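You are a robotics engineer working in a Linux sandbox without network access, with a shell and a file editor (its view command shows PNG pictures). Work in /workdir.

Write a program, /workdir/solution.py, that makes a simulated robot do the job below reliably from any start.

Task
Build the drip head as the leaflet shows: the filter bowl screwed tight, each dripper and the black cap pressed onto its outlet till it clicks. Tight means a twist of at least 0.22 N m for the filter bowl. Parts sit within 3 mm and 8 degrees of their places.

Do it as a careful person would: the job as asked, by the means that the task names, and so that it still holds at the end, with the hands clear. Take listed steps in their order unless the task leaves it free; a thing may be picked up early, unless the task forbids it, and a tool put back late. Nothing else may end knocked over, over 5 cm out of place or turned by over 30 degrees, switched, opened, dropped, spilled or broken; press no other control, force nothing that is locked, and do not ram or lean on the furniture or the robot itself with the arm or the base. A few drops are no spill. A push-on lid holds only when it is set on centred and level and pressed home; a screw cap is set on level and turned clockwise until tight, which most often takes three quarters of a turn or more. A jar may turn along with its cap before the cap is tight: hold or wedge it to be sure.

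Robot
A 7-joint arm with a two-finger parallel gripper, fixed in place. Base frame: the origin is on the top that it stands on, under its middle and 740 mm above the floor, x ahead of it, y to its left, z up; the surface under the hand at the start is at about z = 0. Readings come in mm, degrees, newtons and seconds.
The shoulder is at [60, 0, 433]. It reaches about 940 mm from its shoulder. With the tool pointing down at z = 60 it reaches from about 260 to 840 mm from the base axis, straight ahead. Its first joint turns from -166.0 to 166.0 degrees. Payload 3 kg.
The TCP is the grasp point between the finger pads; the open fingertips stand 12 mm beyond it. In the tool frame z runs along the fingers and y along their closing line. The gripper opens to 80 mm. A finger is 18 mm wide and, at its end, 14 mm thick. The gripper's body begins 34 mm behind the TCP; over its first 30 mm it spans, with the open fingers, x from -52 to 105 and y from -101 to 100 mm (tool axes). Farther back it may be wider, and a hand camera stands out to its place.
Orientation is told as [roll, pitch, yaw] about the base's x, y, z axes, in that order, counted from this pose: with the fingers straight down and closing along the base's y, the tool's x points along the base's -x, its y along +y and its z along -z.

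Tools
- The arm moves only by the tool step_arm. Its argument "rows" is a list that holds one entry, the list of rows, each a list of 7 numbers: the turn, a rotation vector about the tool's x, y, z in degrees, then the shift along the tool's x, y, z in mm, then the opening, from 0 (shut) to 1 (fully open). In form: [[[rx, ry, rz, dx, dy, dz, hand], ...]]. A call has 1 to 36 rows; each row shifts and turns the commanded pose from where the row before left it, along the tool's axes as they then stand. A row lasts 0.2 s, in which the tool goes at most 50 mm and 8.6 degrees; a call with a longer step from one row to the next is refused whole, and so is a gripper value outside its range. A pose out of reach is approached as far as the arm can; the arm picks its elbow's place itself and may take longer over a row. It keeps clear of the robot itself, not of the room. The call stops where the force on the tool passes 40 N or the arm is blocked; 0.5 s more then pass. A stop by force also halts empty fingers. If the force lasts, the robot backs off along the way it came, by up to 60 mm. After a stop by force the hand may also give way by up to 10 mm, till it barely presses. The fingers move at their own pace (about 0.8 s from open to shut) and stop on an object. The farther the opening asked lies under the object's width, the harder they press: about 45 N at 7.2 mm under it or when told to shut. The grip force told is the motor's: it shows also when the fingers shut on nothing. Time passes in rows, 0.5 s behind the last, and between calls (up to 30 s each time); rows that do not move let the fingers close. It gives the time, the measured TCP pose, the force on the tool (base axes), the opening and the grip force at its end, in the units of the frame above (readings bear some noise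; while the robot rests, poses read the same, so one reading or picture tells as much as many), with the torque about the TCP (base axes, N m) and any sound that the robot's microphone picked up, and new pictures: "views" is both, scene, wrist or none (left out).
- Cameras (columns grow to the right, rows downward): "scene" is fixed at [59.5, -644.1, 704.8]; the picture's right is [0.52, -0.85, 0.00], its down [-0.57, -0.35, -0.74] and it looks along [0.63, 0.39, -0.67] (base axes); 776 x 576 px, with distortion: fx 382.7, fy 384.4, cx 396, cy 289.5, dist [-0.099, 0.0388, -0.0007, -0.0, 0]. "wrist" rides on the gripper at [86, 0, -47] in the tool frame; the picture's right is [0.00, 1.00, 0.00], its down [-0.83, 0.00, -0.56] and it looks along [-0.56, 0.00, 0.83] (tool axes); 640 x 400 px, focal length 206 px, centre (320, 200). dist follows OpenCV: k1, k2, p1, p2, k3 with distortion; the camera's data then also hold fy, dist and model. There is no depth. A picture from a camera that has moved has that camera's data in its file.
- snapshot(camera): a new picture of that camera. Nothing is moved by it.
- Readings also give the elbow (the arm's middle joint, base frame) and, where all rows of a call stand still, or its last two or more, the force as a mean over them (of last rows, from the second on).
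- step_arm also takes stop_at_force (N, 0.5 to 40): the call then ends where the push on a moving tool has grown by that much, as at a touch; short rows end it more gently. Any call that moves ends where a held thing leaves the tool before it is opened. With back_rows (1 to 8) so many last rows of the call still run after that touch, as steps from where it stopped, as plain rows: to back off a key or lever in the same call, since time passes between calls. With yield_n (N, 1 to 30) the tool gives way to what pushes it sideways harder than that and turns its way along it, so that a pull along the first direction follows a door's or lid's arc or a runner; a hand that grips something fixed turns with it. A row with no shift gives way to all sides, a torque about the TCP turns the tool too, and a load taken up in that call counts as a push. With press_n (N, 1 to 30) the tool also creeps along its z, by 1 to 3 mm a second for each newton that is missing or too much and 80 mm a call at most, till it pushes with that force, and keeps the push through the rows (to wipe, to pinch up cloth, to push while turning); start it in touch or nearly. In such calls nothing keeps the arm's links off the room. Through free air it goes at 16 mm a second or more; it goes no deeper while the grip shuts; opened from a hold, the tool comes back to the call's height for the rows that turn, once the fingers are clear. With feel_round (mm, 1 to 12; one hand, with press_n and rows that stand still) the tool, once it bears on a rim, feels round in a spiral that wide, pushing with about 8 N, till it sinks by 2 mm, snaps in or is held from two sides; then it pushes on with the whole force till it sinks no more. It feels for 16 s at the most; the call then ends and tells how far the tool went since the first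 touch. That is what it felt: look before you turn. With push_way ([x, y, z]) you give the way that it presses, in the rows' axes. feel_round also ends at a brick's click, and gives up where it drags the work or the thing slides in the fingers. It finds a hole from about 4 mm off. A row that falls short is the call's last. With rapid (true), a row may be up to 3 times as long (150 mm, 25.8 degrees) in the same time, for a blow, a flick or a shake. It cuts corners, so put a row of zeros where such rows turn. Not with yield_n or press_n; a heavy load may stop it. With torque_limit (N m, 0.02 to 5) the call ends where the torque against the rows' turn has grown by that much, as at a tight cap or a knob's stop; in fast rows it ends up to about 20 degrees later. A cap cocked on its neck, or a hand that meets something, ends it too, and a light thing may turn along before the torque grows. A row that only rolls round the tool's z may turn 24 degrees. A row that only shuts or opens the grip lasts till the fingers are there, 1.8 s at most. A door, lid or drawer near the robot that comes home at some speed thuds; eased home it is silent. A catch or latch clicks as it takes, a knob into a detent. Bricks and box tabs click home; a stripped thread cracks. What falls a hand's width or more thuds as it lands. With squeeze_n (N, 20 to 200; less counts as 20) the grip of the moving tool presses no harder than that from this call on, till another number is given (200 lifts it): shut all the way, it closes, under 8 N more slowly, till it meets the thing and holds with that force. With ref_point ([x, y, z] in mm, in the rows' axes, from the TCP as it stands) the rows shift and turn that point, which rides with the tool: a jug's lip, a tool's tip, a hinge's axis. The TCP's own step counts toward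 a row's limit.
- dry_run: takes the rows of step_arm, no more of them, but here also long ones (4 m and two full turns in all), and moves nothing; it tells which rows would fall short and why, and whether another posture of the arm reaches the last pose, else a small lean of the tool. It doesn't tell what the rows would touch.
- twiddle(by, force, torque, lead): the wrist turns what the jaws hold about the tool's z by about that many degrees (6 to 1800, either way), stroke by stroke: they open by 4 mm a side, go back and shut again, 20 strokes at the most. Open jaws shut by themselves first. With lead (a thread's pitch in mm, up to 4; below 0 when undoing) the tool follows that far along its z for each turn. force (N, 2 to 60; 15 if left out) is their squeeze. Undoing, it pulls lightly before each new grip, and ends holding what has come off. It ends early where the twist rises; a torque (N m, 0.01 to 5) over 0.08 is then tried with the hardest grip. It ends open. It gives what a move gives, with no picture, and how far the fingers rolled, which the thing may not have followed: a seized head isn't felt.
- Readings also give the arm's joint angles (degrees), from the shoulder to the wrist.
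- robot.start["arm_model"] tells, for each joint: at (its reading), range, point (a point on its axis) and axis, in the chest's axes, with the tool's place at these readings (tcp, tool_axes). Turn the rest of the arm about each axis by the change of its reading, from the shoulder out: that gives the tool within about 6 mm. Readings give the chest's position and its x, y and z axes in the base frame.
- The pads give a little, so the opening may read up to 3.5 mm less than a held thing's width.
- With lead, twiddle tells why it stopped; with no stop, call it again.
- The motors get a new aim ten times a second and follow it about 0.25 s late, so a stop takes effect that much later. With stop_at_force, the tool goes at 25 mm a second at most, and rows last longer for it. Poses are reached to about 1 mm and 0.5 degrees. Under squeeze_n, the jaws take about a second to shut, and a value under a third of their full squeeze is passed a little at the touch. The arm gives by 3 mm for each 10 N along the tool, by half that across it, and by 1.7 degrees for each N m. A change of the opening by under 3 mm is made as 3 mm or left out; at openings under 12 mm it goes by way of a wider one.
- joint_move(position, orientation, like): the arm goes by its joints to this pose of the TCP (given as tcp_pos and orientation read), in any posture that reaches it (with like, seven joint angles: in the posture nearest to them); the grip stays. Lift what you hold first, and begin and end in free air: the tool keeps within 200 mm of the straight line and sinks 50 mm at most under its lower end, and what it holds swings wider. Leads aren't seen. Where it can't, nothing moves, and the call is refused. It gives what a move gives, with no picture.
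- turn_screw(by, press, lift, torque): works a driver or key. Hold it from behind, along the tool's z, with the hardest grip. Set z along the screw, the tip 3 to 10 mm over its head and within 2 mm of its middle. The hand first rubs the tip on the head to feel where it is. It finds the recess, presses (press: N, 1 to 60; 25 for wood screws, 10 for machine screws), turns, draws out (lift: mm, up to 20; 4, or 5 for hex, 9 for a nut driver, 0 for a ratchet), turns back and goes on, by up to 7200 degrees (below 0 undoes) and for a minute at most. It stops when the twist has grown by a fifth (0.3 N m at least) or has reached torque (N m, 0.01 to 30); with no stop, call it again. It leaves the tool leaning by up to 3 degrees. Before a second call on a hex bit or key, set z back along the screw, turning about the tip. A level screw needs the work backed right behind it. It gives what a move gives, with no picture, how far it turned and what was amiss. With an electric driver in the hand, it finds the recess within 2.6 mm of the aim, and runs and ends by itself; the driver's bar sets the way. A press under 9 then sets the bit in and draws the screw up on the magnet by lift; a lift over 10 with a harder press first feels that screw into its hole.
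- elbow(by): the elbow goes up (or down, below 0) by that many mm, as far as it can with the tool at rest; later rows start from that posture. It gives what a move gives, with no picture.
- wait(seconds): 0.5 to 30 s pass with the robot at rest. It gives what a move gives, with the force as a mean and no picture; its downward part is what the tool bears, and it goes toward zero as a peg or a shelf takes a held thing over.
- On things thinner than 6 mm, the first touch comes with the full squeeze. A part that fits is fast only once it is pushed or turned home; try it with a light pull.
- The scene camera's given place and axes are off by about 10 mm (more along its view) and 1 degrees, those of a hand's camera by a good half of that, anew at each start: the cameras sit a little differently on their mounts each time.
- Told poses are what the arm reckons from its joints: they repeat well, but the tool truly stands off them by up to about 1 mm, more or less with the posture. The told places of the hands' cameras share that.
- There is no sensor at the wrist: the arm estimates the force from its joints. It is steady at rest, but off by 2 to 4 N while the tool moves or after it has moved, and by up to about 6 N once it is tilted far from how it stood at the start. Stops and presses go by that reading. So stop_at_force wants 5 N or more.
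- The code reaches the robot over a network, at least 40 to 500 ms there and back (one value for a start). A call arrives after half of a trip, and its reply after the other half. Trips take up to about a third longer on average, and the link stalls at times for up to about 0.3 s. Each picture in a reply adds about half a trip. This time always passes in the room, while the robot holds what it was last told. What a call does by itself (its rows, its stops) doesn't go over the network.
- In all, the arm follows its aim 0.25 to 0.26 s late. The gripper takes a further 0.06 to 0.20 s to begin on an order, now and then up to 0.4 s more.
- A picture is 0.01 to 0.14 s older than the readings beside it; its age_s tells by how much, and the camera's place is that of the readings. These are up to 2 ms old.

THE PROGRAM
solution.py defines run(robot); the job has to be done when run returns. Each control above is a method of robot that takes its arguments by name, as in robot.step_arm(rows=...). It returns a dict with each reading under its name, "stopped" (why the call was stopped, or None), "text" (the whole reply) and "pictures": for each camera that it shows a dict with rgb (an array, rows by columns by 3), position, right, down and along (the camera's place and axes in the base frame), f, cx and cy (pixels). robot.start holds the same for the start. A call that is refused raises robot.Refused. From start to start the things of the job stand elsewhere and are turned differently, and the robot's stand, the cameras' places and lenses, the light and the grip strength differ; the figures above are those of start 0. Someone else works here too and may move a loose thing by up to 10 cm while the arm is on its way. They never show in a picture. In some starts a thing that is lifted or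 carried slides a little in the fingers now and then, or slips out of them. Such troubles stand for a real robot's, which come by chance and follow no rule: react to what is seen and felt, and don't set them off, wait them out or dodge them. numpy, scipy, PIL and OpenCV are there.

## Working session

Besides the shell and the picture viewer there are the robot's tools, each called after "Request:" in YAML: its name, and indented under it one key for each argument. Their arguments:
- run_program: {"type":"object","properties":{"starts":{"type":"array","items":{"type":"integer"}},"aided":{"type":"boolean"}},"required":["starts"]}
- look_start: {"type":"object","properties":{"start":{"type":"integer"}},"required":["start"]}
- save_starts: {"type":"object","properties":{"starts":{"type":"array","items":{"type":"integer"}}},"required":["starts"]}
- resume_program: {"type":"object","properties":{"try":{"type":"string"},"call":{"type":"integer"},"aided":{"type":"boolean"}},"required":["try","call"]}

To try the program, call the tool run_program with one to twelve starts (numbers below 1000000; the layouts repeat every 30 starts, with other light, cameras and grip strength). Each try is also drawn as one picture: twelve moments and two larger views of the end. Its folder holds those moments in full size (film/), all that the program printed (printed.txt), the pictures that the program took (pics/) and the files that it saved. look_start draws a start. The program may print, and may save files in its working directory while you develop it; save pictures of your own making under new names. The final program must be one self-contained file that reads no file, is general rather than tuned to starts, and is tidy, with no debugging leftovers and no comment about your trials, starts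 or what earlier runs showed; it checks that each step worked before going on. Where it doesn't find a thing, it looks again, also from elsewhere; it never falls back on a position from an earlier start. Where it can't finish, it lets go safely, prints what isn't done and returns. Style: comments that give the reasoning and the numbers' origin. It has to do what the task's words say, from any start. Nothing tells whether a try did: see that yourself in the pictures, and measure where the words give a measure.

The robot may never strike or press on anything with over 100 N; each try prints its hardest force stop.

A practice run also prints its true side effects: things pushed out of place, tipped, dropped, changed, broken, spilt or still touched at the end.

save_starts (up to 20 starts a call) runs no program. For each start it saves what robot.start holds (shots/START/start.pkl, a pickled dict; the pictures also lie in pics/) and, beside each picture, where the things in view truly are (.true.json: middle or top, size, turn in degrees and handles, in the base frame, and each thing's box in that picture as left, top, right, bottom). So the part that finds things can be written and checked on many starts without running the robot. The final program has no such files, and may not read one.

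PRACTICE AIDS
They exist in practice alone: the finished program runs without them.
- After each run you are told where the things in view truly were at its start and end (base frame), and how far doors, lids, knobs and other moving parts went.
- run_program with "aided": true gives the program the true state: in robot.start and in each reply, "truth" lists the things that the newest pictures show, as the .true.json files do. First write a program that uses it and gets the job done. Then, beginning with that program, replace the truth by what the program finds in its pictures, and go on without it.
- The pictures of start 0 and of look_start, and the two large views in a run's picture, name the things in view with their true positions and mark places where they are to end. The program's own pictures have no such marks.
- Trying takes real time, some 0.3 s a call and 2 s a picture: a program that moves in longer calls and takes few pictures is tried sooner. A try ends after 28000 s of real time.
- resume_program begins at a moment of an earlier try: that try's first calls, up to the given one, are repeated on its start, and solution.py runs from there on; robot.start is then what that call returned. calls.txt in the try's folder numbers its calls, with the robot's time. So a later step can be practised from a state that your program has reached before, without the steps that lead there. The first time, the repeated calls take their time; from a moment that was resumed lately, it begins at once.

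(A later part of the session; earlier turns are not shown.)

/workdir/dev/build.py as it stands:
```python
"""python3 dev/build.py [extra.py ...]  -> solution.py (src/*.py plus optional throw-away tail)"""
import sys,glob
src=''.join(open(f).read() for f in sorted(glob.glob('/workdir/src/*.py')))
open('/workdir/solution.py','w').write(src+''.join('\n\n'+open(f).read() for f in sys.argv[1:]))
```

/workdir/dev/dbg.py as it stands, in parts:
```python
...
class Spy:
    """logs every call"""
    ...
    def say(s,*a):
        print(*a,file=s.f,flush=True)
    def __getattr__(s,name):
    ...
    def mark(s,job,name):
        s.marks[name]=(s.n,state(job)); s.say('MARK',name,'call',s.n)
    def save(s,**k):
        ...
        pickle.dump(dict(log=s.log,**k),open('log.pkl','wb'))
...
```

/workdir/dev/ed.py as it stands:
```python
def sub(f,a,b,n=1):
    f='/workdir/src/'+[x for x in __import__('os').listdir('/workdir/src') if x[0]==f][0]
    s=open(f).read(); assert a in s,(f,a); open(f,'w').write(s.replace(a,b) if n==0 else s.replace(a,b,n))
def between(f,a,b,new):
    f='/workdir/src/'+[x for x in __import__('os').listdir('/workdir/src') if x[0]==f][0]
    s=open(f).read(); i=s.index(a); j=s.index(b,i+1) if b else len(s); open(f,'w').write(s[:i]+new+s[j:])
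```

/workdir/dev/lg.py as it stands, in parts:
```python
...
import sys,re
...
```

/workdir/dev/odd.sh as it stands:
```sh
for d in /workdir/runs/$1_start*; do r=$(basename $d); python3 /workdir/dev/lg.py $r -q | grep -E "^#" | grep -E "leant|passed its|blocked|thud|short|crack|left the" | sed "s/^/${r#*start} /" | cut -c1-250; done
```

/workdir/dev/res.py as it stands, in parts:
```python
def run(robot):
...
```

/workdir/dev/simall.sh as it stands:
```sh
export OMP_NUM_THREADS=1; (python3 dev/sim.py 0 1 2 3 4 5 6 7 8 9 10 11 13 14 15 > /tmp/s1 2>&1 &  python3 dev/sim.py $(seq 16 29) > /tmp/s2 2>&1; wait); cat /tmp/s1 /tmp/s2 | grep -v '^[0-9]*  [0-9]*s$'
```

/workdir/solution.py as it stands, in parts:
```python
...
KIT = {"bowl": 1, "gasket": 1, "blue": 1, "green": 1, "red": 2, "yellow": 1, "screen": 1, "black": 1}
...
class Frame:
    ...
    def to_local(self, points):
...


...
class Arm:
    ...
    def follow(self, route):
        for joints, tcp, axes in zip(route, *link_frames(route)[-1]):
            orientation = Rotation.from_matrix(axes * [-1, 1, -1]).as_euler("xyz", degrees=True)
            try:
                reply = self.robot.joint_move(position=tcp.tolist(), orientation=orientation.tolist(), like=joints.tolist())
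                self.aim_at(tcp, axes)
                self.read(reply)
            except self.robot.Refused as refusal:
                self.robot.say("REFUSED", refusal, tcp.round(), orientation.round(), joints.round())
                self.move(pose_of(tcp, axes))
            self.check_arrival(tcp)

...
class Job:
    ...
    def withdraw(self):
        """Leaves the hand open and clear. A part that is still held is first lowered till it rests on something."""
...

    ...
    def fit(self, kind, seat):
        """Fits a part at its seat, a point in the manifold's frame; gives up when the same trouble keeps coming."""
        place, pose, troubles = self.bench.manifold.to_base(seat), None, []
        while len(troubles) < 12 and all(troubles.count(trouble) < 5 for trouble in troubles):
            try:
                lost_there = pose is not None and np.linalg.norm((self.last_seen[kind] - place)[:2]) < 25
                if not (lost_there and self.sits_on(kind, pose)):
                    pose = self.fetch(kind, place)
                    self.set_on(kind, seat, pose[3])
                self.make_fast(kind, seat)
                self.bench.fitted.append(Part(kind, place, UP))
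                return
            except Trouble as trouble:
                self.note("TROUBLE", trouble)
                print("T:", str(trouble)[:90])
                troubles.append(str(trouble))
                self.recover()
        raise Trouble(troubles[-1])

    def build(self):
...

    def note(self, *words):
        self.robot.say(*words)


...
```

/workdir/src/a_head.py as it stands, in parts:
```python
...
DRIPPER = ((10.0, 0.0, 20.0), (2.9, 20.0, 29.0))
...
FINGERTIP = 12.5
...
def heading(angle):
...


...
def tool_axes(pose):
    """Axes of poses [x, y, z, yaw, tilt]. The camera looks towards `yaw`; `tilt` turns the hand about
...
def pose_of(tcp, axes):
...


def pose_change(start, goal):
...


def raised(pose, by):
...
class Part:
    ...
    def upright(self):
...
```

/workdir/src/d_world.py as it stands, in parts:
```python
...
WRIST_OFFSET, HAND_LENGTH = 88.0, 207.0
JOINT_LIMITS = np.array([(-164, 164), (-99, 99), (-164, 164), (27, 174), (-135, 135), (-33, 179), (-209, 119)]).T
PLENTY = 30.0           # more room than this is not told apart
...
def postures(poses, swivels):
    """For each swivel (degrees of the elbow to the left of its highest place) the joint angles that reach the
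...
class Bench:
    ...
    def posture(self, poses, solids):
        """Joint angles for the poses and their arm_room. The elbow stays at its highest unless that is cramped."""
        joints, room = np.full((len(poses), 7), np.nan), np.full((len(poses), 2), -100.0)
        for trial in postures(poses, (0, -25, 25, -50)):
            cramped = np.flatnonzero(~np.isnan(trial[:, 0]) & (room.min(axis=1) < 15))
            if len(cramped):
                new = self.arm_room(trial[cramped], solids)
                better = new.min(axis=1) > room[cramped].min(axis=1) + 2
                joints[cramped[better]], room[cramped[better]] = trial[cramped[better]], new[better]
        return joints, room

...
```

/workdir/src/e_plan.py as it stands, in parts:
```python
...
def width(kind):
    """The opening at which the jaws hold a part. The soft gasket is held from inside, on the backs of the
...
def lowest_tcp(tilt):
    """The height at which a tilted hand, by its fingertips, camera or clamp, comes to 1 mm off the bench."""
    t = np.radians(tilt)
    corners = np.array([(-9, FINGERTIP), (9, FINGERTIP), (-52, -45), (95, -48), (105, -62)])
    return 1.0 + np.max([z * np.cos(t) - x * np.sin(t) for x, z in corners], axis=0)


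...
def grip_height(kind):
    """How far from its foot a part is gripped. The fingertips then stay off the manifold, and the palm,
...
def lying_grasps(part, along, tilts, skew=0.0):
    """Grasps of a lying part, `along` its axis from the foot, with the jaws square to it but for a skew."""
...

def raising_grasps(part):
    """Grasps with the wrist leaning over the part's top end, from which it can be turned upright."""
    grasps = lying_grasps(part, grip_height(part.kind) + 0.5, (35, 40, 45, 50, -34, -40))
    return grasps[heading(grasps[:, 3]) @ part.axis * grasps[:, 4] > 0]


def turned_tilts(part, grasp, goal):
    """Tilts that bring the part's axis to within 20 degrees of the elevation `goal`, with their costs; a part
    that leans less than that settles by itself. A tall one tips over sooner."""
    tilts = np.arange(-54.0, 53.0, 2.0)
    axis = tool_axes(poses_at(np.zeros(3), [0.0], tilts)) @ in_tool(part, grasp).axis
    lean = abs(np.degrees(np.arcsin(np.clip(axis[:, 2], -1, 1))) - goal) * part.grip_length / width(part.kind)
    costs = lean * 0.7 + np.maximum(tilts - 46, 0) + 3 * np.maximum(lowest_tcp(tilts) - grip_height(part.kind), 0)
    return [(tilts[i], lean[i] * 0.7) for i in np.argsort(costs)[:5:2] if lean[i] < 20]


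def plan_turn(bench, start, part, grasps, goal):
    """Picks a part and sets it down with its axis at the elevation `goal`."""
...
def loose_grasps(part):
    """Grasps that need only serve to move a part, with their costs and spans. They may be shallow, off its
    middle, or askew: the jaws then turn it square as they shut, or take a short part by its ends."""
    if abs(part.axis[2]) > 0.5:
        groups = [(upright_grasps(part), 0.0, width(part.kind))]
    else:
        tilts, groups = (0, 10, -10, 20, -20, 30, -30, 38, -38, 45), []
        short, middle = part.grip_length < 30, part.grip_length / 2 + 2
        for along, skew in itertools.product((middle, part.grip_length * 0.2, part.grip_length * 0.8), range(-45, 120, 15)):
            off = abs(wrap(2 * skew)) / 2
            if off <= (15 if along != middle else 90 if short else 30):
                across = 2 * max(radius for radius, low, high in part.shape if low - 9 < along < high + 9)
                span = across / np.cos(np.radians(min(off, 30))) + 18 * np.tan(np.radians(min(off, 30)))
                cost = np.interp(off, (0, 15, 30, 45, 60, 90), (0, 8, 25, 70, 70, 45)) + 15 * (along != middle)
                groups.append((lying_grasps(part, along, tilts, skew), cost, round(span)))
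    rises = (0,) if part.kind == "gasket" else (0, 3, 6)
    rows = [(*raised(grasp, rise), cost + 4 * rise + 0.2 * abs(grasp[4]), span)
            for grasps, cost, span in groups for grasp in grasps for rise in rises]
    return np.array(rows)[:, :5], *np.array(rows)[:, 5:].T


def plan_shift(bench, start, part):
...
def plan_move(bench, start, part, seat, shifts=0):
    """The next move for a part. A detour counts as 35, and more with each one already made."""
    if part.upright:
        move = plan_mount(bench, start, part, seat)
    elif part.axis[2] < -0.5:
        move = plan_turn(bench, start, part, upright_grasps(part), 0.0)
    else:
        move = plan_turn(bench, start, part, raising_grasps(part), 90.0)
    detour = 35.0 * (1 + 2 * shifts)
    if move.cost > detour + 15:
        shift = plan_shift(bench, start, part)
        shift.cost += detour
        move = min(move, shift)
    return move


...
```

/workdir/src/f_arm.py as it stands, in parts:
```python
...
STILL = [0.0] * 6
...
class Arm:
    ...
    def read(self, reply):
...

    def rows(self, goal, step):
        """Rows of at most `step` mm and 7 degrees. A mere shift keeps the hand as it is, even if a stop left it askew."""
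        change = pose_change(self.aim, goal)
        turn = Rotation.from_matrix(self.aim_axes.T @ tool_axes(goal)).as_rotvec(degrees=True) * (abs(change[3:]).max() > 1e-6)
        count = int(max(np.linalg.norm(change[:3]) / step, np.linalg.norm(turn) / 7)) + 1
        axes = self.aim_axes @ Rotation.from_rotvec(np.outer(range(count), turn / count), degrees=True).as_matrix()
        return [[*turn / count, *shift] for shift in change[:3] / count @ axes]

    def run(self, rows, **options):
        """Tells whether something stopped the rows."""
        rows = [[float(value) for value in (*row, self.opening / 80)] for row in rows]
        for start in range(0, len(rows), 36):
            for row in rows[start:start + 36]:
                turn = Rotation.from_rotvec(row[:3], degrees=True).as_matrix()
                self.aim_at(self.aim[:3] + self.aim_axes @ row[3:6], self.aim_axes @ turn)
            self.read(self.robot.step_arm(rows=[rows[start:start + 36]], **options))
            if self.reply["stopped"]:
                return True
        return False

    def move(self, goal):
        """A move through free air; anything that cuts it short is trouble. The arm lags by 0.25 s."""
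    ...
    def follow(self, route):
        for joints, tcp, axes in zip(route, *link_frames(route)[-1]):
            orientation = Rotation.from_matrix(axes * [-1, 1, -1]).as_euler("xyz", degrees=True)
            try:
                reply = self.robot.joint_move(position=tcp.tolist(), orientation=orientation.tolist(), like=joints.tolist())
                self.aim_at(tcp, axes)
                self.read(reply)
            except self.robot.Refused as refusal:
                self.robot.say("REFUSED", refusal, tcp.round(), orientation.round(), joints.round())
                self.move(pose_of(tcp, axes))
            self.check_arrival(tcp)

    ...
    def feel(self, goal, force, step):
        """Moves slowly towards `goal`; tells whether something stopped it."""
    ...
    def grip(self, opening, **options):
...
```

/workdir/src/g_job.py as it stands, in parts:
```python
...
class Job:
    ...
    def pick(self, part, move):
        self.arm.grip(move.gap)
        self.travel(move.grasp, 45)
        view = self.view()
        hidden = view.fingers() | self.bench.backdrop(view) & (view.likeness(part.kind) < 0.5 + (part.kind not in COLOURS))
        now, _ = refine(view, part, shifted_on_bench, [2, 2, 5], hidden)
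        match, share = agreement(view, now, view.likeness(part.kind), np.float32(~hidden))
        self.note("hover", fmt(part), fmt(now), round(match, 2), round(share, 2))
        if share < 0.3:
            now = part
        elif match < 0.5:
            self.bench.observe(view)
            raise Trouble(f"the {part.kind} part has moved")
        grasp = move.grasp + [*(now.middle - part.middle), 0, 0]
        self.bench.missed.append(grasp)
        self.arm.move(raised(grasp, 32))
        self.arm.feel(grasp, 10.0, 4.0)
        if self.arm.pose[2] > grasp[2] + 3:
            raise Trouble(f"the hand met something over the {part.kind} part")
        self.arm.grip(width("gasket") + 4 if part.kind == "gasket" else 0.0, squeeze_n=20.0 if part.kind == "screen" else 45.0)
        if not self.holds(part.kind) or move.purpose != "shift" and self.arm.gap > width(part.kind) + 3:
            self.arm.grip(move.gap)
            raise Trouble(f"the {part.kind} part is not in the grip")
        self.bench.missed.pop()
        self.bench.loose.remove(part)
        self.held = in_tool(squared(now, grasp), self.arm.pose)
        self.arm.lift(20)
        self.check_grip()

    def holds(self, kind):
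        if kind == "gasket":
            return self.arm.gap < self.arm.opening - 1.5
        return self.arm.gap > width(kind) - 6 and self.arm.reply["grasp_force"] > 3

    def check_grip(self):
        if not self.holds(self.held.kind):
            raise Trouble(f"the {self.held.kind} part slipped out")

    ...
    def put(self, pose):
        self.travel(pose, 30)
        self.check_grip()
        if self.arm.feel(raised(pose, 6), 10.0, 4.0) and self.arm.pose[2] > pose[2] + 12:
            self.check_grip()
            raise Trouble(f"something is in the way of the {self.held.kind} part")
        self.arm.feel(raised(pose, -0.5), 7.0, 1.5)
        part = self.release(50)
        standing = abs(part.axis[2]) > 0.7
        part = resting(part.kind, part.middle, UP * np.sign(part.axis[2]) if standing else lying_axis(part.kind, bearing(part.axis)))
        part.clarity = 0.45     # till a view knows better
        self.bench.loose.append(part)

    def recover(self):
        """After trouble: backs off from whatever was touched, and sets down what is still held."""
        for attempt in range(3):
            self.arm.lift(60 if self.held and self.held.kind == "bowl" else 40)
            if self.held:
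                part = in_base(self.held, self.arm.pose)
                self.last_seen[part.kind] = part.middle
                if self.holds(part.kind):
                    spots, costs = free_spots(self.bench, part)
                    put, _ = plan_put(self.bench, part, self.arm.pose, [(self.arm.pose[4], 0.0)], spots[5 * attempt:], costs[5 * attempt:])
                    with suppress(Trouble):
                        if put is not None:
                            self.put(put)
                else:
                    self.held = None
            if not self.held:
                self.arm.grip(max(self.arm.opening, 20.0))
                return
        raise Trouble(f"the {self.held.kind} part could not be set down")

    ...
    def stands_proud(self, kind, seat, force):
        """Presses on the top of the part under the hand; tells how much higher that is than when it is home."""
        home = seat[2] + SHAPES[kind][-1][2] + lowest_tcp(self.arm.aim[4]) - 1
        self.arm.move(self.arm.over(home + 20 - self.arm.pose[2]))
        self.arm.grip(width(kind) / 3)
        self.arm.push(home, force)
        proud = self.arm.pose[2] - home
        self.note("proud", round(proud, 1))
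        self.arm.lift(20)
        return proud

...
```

```bash
cd /workdir && grep -H -B1 REFUSED runs/0*/log.txt | sed -E 's/ (T|F) \[[^]]*\]//g; s/mean force.*//' | cut -c6-170 | head -30; python3 - <<'E'
import glob,re,numpy as np
Q=np.array([eval(m) for f in glob.glob('/workdir/runs/04[0-3]*/log.txt') for m in re.findall(r'joint_move.* q (\[.*?\])',open(f).read())])
print(len(Q),np.percentile(Q,[0,.1,1,99,99.9,100],axis=0).round())
E
python3 dev/lg.py 043_start49 180 200 | cut -c1-150 | grep -v joint_move; python3 dev/lg.py 043_start6 128 150 | cut -c1-150
```

```text
043_start38/log.txt-#459 step_arm 2  t716.9 [759.5, 123.5, 37.2] [0.1, -34.1, 24.0] gap 19.0 22.9 q [11, 73, -17, 71, -94, -24, 89] 
043_start38/log.txt:REFUSED it found no way there; nothing moved [732. 128.  53.] [-38.   5.  51.] [ 22.  58.  -9.  92. -66.  29.  25.]

043_start38/log.txt-#462 step_arm 3  t719.2 [741.0, 116.9, 61.5] [-1.4, -28.4, 29.2] gap 19.0 23.2 q [12, 70, -18, 66, -120, -29, 111] 
043_start38/log.txt:REFUSED it found no way there; nothing moved [730. 118.  57.] [-25. -14.  54.] [ 14.  57. -11.  97. -69.  -1.  28.]
5124 [[ -66.  -29.  -68.   34. -122.  -28. -200.]
 [ -39.  -26.  -34.   48. -111.  -22. -199.]
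 [ -28.   -7.  -19.   52.  -66.    2. -197.]
 [  75.   77.   30.  140.   89.   87.  107.]
 [  87.   80.   52.  149.  108.   95.  108.]
 [  90.   85.   74.  152.  125.  103.  109.]]
#180 19  [628.0 6.8 96.6] [0.2 0.1 110.9] F [-0.2 1.5 -0.7] gap 61.6 0.0 
#181 1 {squeeze_n: 35.0} [627.9 6.9 96.4] [0.2 0.1 110.8] F [1.8 1.9 0.1] gap 50.4 31.8 
#182 32 {torque_limit: 0.42} [628.1 6.5 96.1] [0.1 0.2 109.2] F [-2.9 1.0 -0.6] gap 50.1 30.3 stopped in row 5: the torque grew by the amount asked 
stroke 1 True 0.11
#183 1  [628.0 6.3 96.0] [0.1 0.2 109.1] F [-0.7 2.0 -0.6] gap 61.9 0.0 
#184 4  [628.2 6.2 142.4] [0.1 0.2 109.1] F [-1.6 1.6 0.2] gap 61.9 0.0 
#185 1  [628.2 6.1 142.2] [0.1 0.2 109.3] F [-1.5 1.8 -0.2] gap 16.5 0.1 
#186 30 {stop_at_force: 6.0} [628.4 6.2 122.2] [0.0 0.1 109.4] F [-1.9 2.7 4.5] gap 16.2 0.1 
proud -0.3
#187 2  [628.2 6.7 141.7] [0.1 0.2 109.3] F [-0.8 3.3 0.4] gap 16.5 0.0
MARK step3 call 187
#190 snap 32
PLAN blue(683.0,130.6,10.0|165 m0.93 c1.00) [688.8 129.0 13.5 360.1 0.0] 40.0 [697.2 -134.4 13.2 40.0 0.0] 92 shift
#191 1  [647.5 192.6 112.3] [0.2 15.0 120.0] F [-0.4 -0.7 -1.8] gap 40.3 0.2 
#193 snap 33
hover blue(683.0,130.6,10.0|165 m0.93 c1.00) blue(682.4,131.1,10.0|164 m1.00 c0.00) 0.79 0.88
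#194 3  [688.1 129.7 45.7] [-0.2 0.1 -0.1] F [-0.6 1.8 -0.5] gap 40.3 0.0 
#195 9 {stop_at_force: 10.0} [688.3 129.5 13.1] [-0.2 0.1 -0.1] F [-0.5 1.3 -0.2] gap 40.3 0.1
#196 1 {squeeze_n: 45.0} [688.3 129.5 13.2] [-0.2 0.1 -0.1] F [0.0 1.3 0.4] gap 18.5 44.8 
#197 2  [688.0 129.0 32.6] [-0.2 0.1 -0.1] F [0.0 1.6 -1.2] gap 18.5 45.2
#128 joint_move   [708.2 -40.7 137.8] [-0.1 -47.8 120.2] F [-2.9 -1.9 -0.7] gap 60.0 0.1
#129 joint_move   [690.4 -9.8 137.2] [13.0 -8.1 114.4] F [0.9 -1.3 0.6] gap 60.0 0.0
#130 joint_move   [673.0 20.7 137.6] [-0.1 15.4 120.1] F [0.6 1.5 0.1] gap 60.0 0.1
#131 snap 28
PLAN bowl(707.9,-40.1,35.0|up m0.98 c1.00) [707.9 -40.1 54.0 120.0 0.0] 64.0 [625.4 94.6 94.0 123.3 0.0] 5 mount
#132 1  [673.0 20.7 137.3] [0.0 15.2 120.1] F [0.8 1.6 -0.2] gap 63.9 0.0 
#133 joint_move   [707.6 -40.2 98.6] [0.0 -0.2 120.0] F [-0.5 -0.2 0.7] gap 63.9 0.0
#134 snap 29
hover bowl(707.9,-40.1,35.0|up m0.98 c1.00) bowl(707.8,-39.7,35.0|up m1.00 c0.00) 0.93 0.99
#135 3  [707.9 -40.0 85.6] [0.0 -0.2 120.0] F [-0.4 0.5 0.7] gap 63.9 0.1 
#136 9 {stop_at_force: 10.0} [708.2 -40.2 54.0] [0.0 -0.2 120.0] F [-1.1 0.1 0.0] gap 63.9 0.0
#137 1 {squeeze_n: 45.0} [708.2 -40.2 54.0] [0.0 -0.2 120.0] F [-1.0 0.1 0.0] gap 49.9 29.7 
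#138 2  [707.8 -40.3 73.1] [0.0 -0.2 120.0] F [-0.4 1.3 0.3] gap 49.9 30.0
#139 joint_move   [707.0 -39.4 129.4] [0.2 -0.3 120.1] F [-1.0 -0.2 -0.8] gap 49.9 29.5
#140 joint_move   [706.7 -39.5 186.9] [0.1 -0.2 120.1] F [0.3 0.3 0.7] gap 9.0 0.1 heard: thud | stopped: the held thing left the tool 
TROUBLE a move ended early: the held thing left the tool 
#141 4  [706.5 -39.8 246.2] [0.2 -0.2 120.0] F [-0.6 1.4 0.3] gap 0.0 22.2
#142 1  [706.4 -38.5 246.3] [0.2 -0.2 120.0] F [-0.5 1.3 0.2] gap 20.0 0.0 
#143 joint_move   [670.5 22.5 172.2] [0.3 15.0 120.0] F [-1.0 1.0 0.2] gap 20.0 0.1
#144 snap 30
PLAN bowl(791.1,-47.2,27.2|7 m0.93 c0.97) [793.1 -47.0 27.1 186.6 0.0] 64.0 [708.9 -42.8 27.1 110.0 0.0] 62 shift
#145 1  [670.7 22.4 172.6] [0.2 14.9 120.0] F [-0.2 0.9 0.0] gap 64.4 0.1 
#146 joint_move   [792.4 -47.2 72.1] [0.1 0.1 -173.2] F [-0.7 0.4 -0.9] gap 64.4 0.0
#147 snap 31
hover bowl(791.1,-47.2,27.2|7 m0.93 c0.97) bowl(787.6,-48.1,27.2|7 m1.00 c0.00) 0.83 1.0
#148 3  [789.5 -48.0 58.6] [0.1 0.1 -173.3] F [-0.7 0.5 0.2] gap 64.4 0.0 
#149 9 {stop_at_force: 10.0} [789.6 -48.1 27.2] [0.1 0.1 -173.3] F [-0.6 0.3 1.8] gap 64.4 0.1
#150 1 {squeeze_n: 45.0} [789.6 -48.0 27.2] [0.1 0.1 -173.2] F [-0.5 0.5 1.0] gap 50.6 30.1 
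```

```bash
cd /workdir && python3 - <<'E'
exec(open('/workdir/dev/ed.py').read())
sub('d','(-33, 179)','(-26, 179)')
sub('d','postures(poses, (0, -25, 25, -50))','postures(poses, (0, -25, 25, -34, -42, -50))')
sub('e','comes to 1 mm off the bench','comes to 1.5 mm off the bench')
sub('e','return 1.0 + np.max([z','return 1.5 + np.max([z')
sub('g','lowest_tcp(self.arm.aim[4]) - 1\n','lowest_tcp(self.arm.aim[4]) - lowest_tcp(0.0) + FINGERTIP\n')
sub('g','self.arm.feel(raised(pose, -0.5), 7.0, 1.5)','self.arm.feel(pose, 7.0, 1.5)')
between('e','def raising_grasps','def turned_tilts','''def end_grasps(part, along, tilts):
    """Grasps with the wrist leaning over a lying part's top end, from which it can be turned upright."""
    grasps = lying_grasps(part, along, tilts)
    return grasps[heading(grasps[:, 3]) @ part.axis * grasps[:, 4] > 0]


''')
sub('e','plan_turn(bench, start, part, raising_grasps(part), 90.0)','plan_turn(bench, start, part, end_grasps(part, grip_height(part.kind) + 0.5, (35, 40, 45, 50, -34, -40)), 90.0)')
sub('e','''            for grasps, cost, span in groups for grasp in grasps for rise in rises]
''','''            for grasps, cost, span in groups for grasp in grasps for rise in rises]
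    if part.shape is DRIPPER and not part.upright:      # at the end of the reach, the pads' corners take its nozzle
        rows += [(*grasp, 120.0, width(part.kind)) for grasp in end_grasps(part, part.grip_length + 15.5, (30, 38, -30))]
''')
between('g','''        if not self.holds(part.kind) or move.purpose''','''            self.arm.grip(move.gap)
            raise''','''        if not self.holds(part.kind, anyhow=move.purpose == "shift"):
''')
between('g','    def holds(self','    def check_grip','''    def holds(self, kind, anyhow=False):
        """Whether the jaws have such a part by its width, of which the pads may take 3.5 mm, or `anyhow`."""
        if kind == "gasket":
            return self.arm.gap < self.arm.opening - 1.5
        return self.arm.reply["grasp_force"] > 3 and (self.arm.gap > 2 if anyhow else -5 < self.arm.gap - width(kind) < 3)

''')
sub('g','if not self.holds(self.held.kind):','if not self.holds(self.held.kind, anyhow=True):')
sub('g','if self.holds(part.kind):\n                    spots','if self.holds(part.kind, anyhow=True):\n                    spots')
between('f','    def rows(self','    def run(self','''    def rows(self, goal, step, axes=None):
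        """Rows of at most `step` mm and 7 degrees. A mere shift keeps the hand as it is, even if a stop left it askew."""
        change = pose_change(self.aim, goal)
        if axes is None:
            axes = tool_axes(goal) if abs(change[3:]).max() > 1e-6 else self.aim_axes
        turn = Rotation.from_matrix(self.aim_axes.T @ axes).as_rotvec(degrees=True)
        count = int(max(np.linalg.norm(change[:3]) / step, np.linalg.norm(turn) / 7)) + 1
        between = self.aim_axes @ Rotation.from_rotvec(np.outer(range(count), turn / count), degrees=True).as_matrix()
        return [[*turn / count, *shift] for shift in change[:3] / count @ between]

''')
sub('f','                self.move(pose_of(tcp, axes))\n','                self.run(self.rows(pose_of(tcp, axes), 20.0, axes) + [STILL] * 2)\n')
E
grep -n raising_grasps src/*; bash dev/simall.sh | cut -c1-150 | grep -E "FAIL|Error|^26"; cat dev/state.py dev/res.py; grep MARK runs/043_start56/log.txt | tail -3
```

```text
26 blue: S71/-20^41 T17/-34>50^43 M15/20^97 | green: S227/30^62 T17/50>-34^63 M6/0^97 9s
"""python3 dev/state.py RUN MARK -> dev/st.py (embedded state for resume)"""
import sys,pickle,base64,zlib
D=pickle.load(open(f'/workdir/runs/{sys.argv[1]}/log.pkl','rb'))
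m=D['marks'][sys.argv[2]]
open('/workdir/dev/st.py','w').write('STATE=%r\n'%base64.b64encode(zlib.compress(pickle.dumps(m))))
print('call',m[0])
def run(robot):
    spy=Spy(robot); job=restore(spy)
    try:
        steps = [("gasket", (0, 0, DECK)), ("screen", (0, 0, DECK)), ("bowl", (0, 0, DECK + 4))]+[(kind, (x, 0, DECK)) for kind, x in zip(job.order, OUTLETS)]
        for kind, seat in steps[len(job.bench.fitted):][:NSTEPS]:
            spy.mark(job, "step%d" % len(job.bench.fitted)); job.fit(kind, np.array(seat, float))
        print('DONE')
    except Trouble as t: print('FAIL',t)
    except Exception: print(traceback.format_exc()[-500:])
    print('calls',spy.n,'clock',spy.last['clock'],'cpu',round(time.process_time()-spy.t0))
    spy.save()
MARK hover_red_227 call 426
MARK step8 call 431
MARK end call 542
```

```bash
cd /workdir && python3 dev/state.py 043_start56 step8 && echo "NSTEPS=1" >> dev/st.py && python3 dev/build.py dev/dbg.py dev/st.py dev/res.py
```

```text
call 431
```

Request:
resume_program:
  try: "043_start56"
  call: 431
  aided: true

```text
start 56: the program ran to its end; ended at 907 s after 60 calls; force stops 0; side effects: none; picture: runs/044_start56/film.png
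truly, at the start (base frame, mm): filter screen middle [714.0, -95.0, 31.0], turned -123.0 degrees; rubber gasket middle [800.0, -61.0, 12.0], turned 96.0 degrees; filter bowl middle [644.0, 327.0, 27.0], turned -34.0 degrees; blue dripper middle [665.0, 213.0, 10.0], turned 109.0 degrees; red dripper middle [743.0, -157.0, 10.0], turned 143.0 degrees; blanking cap middle [745.0, 294.0, 10.0], turned 14.0 degrees; yellow dripper middle [697.0, 426.0, 10.0], turned 77.0 degrees; red dripper middle [730.0, 354.0, 10.0], turned -162.0 degrees; green dripper middle [791.0, 413.0, 10.0], turned 40.0 degrees; leaflet middle [391.0, 58.0, 133.0], turned 82.0 degrees; long axle sleeve middle [668.0, 488.0, 19.0], turned 96.0 degrees
truly, at the end (base frame, mm): rubber gasket middle [595.0, 62.0, 38.0], turned 103.0 degrees; filter bowl middle [595.0, 62.0, 75.0], turned -77.0 degrees; blue dripper middle [586.0, 136.0, 51.0], turned 62.0 degrees; red dripper middle [569.0, 287.0, 51.0], turned -158.0 degrees; blanking cap middle [578.0, 212.0, 46.0], turned 20.0 degrees; yellow dripper middle [574.0, 250.0, 51.0], turned -41.0 degrees; red dripper middle [582.0, 174.0, 51.0], turned -171.0 degrees; green dripper middle [565.0, 325.0, 51.0], turned -11.0 degrees; long axle sleeve middle [668.0, 488.0, 19.0], turned 96.0 degrees; short collar middle [661.0, 552.0, 6.0], turned 96.0 degrees; nylon sheave middle [741.0, 511.0, 8.0], turned 96.0 degrees; leaflet middle [391.0, 58.0, 133.0], turned 82.0 degrees; nylon sheave middle [731.0, 600.0, 8.0], turned 96.0 degrees; leaflet middle [322.0, 670.0, 133.0], turned 96.0 degrees
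DONE
calls 491 clock 906.8 cpu 3
```

```bash
cd /workdir && bash dev/odd.sh 044; cat dev/build.py; cat > dev/run_final.py <<'E'


def run(robot):
    job = Job(robot)
    try:
        job.build()
        print("The drip head is built.")
    except (Trouble, robot.Refused) as trouble:
        print(f"Stopped: {trouble}. Not fitted: {', '.join(job.missing())}.")
    finally:
        job.withdraw()
E
cat > dev/final.py <<'E'
"""writes the clean solution.py"""
import glob,re
s=''.join(open(f).read() for f in sorted(glob.glob('/workdir/src/*.py')))
s=s[:s.index('\n    def note(self')]
s=''.join(l for l in s.splitlines(True) if not re.match(r'\s*(self\.note\(|self\.robot\.(mark|say)\(|print\("T:)',l)).replace('Refused as refusal:','Refused:')
open('/workdir/solution.py','w').write(s+open('/workdir/dev/run_final.py').read()); compile(open('/workdir/solution.py').read(),'s','exec')
E
cat > dev/drop.py <<'E'
class Dropper(Spy):
    """test harness: lets go of the held part now and then"""
    def arm_up(s,job,p,most):
        s.job=job; s.p=p; s.left=most; s.rng=np.random.default_rng(int(s.start['pictures']['wrist']['rgb'].sum()))
    def maybe(s,o,weight):
        job=s.job
        if job.held is None or o['stopped'] or s.left<=0 or s.rng.random()>s.p*weight*DROP.get(job.held.kind,1): return o
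        s.left-=1; k=job.held.kind; at=job.bench.manifold.to_local(np.array(o['tcp_pos'])).round()
        s.say('DROP',k,at); print('DROP',k,*at.astype(int))
        go=Spy.__getattr__(s,'step_arm')
        go(rows=[[[0,0,0,0,0,0,0. if k=='gasket' else min(width(k)+22,80)/80]]]); o=dict(go(rows=[[[0,0,0,0,0,0,job.arm.opening/80]]*2]))
        o['stopped']='dropped'; return o
    def joint_move(s,**kw): return s.maybe(Spy.__getattr__(s,'joint_move')(**kw),1)
    def step_arm(s,**kw):
        o=Spy.__getattr__(s,'step_arm')(**kw)
        return s.maybe(o,2) if len(kw)==1 and len(kw['rows'][0])==3 else o
def run(robot):
    spy=Dropper(robot); job=Job(spy); spy.arm_up(job,.025,7)
    try:
        try: job.build(); print('DONE')
        except Trouble as t: print('FAIL',t)
        if job.bench: spy.mark(job,'end')
        job.withdraw()
    except Exception: print(traceback.format_exc()[-500:])
    print('calls',spy.n,'clock',spy.last['clock'],'cpu',round(time.process_time()-spy.t0))
    spy.save()
DROP=dict(gasket=2.5,screen=2.5,black=4,bowl=1.5)
E
python3 - <<'E'
exec(open('/workdir/dev/ed.py').read())
sub('g','''
    def note(self''','''
    def missing(self):
        fitted = [part.kind for part in self.bench.fitted] if self.bench else []
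        return [kind for kind, count in KIT.items() if fitted.count(kind) < count]

    def note(self''')
sub('g','print("T:", str(trouble)[:90])','print("T:", str(trouble)[:60]) if "dropped" not in str(trouble) else 0')
E
python3 dev/final.py && wc solution.py && python3 dev/build.py dev/dbg.py dev/drop.py
```

```text
"""python3 dev/build.py [extra.py ...]  -> solution.py (src/*.py plus optional throw-away tail)"""
import sys,glob
src=''.join(open(f).read() for f in sorted(glob.glob('/workdir/src/*.py')))
open('/workdir/solution.py','w').write(src+''.join('\n\n'+open(f).read() for f in sys.argv[1:]))
  1983  12564 102905 solution.py
```

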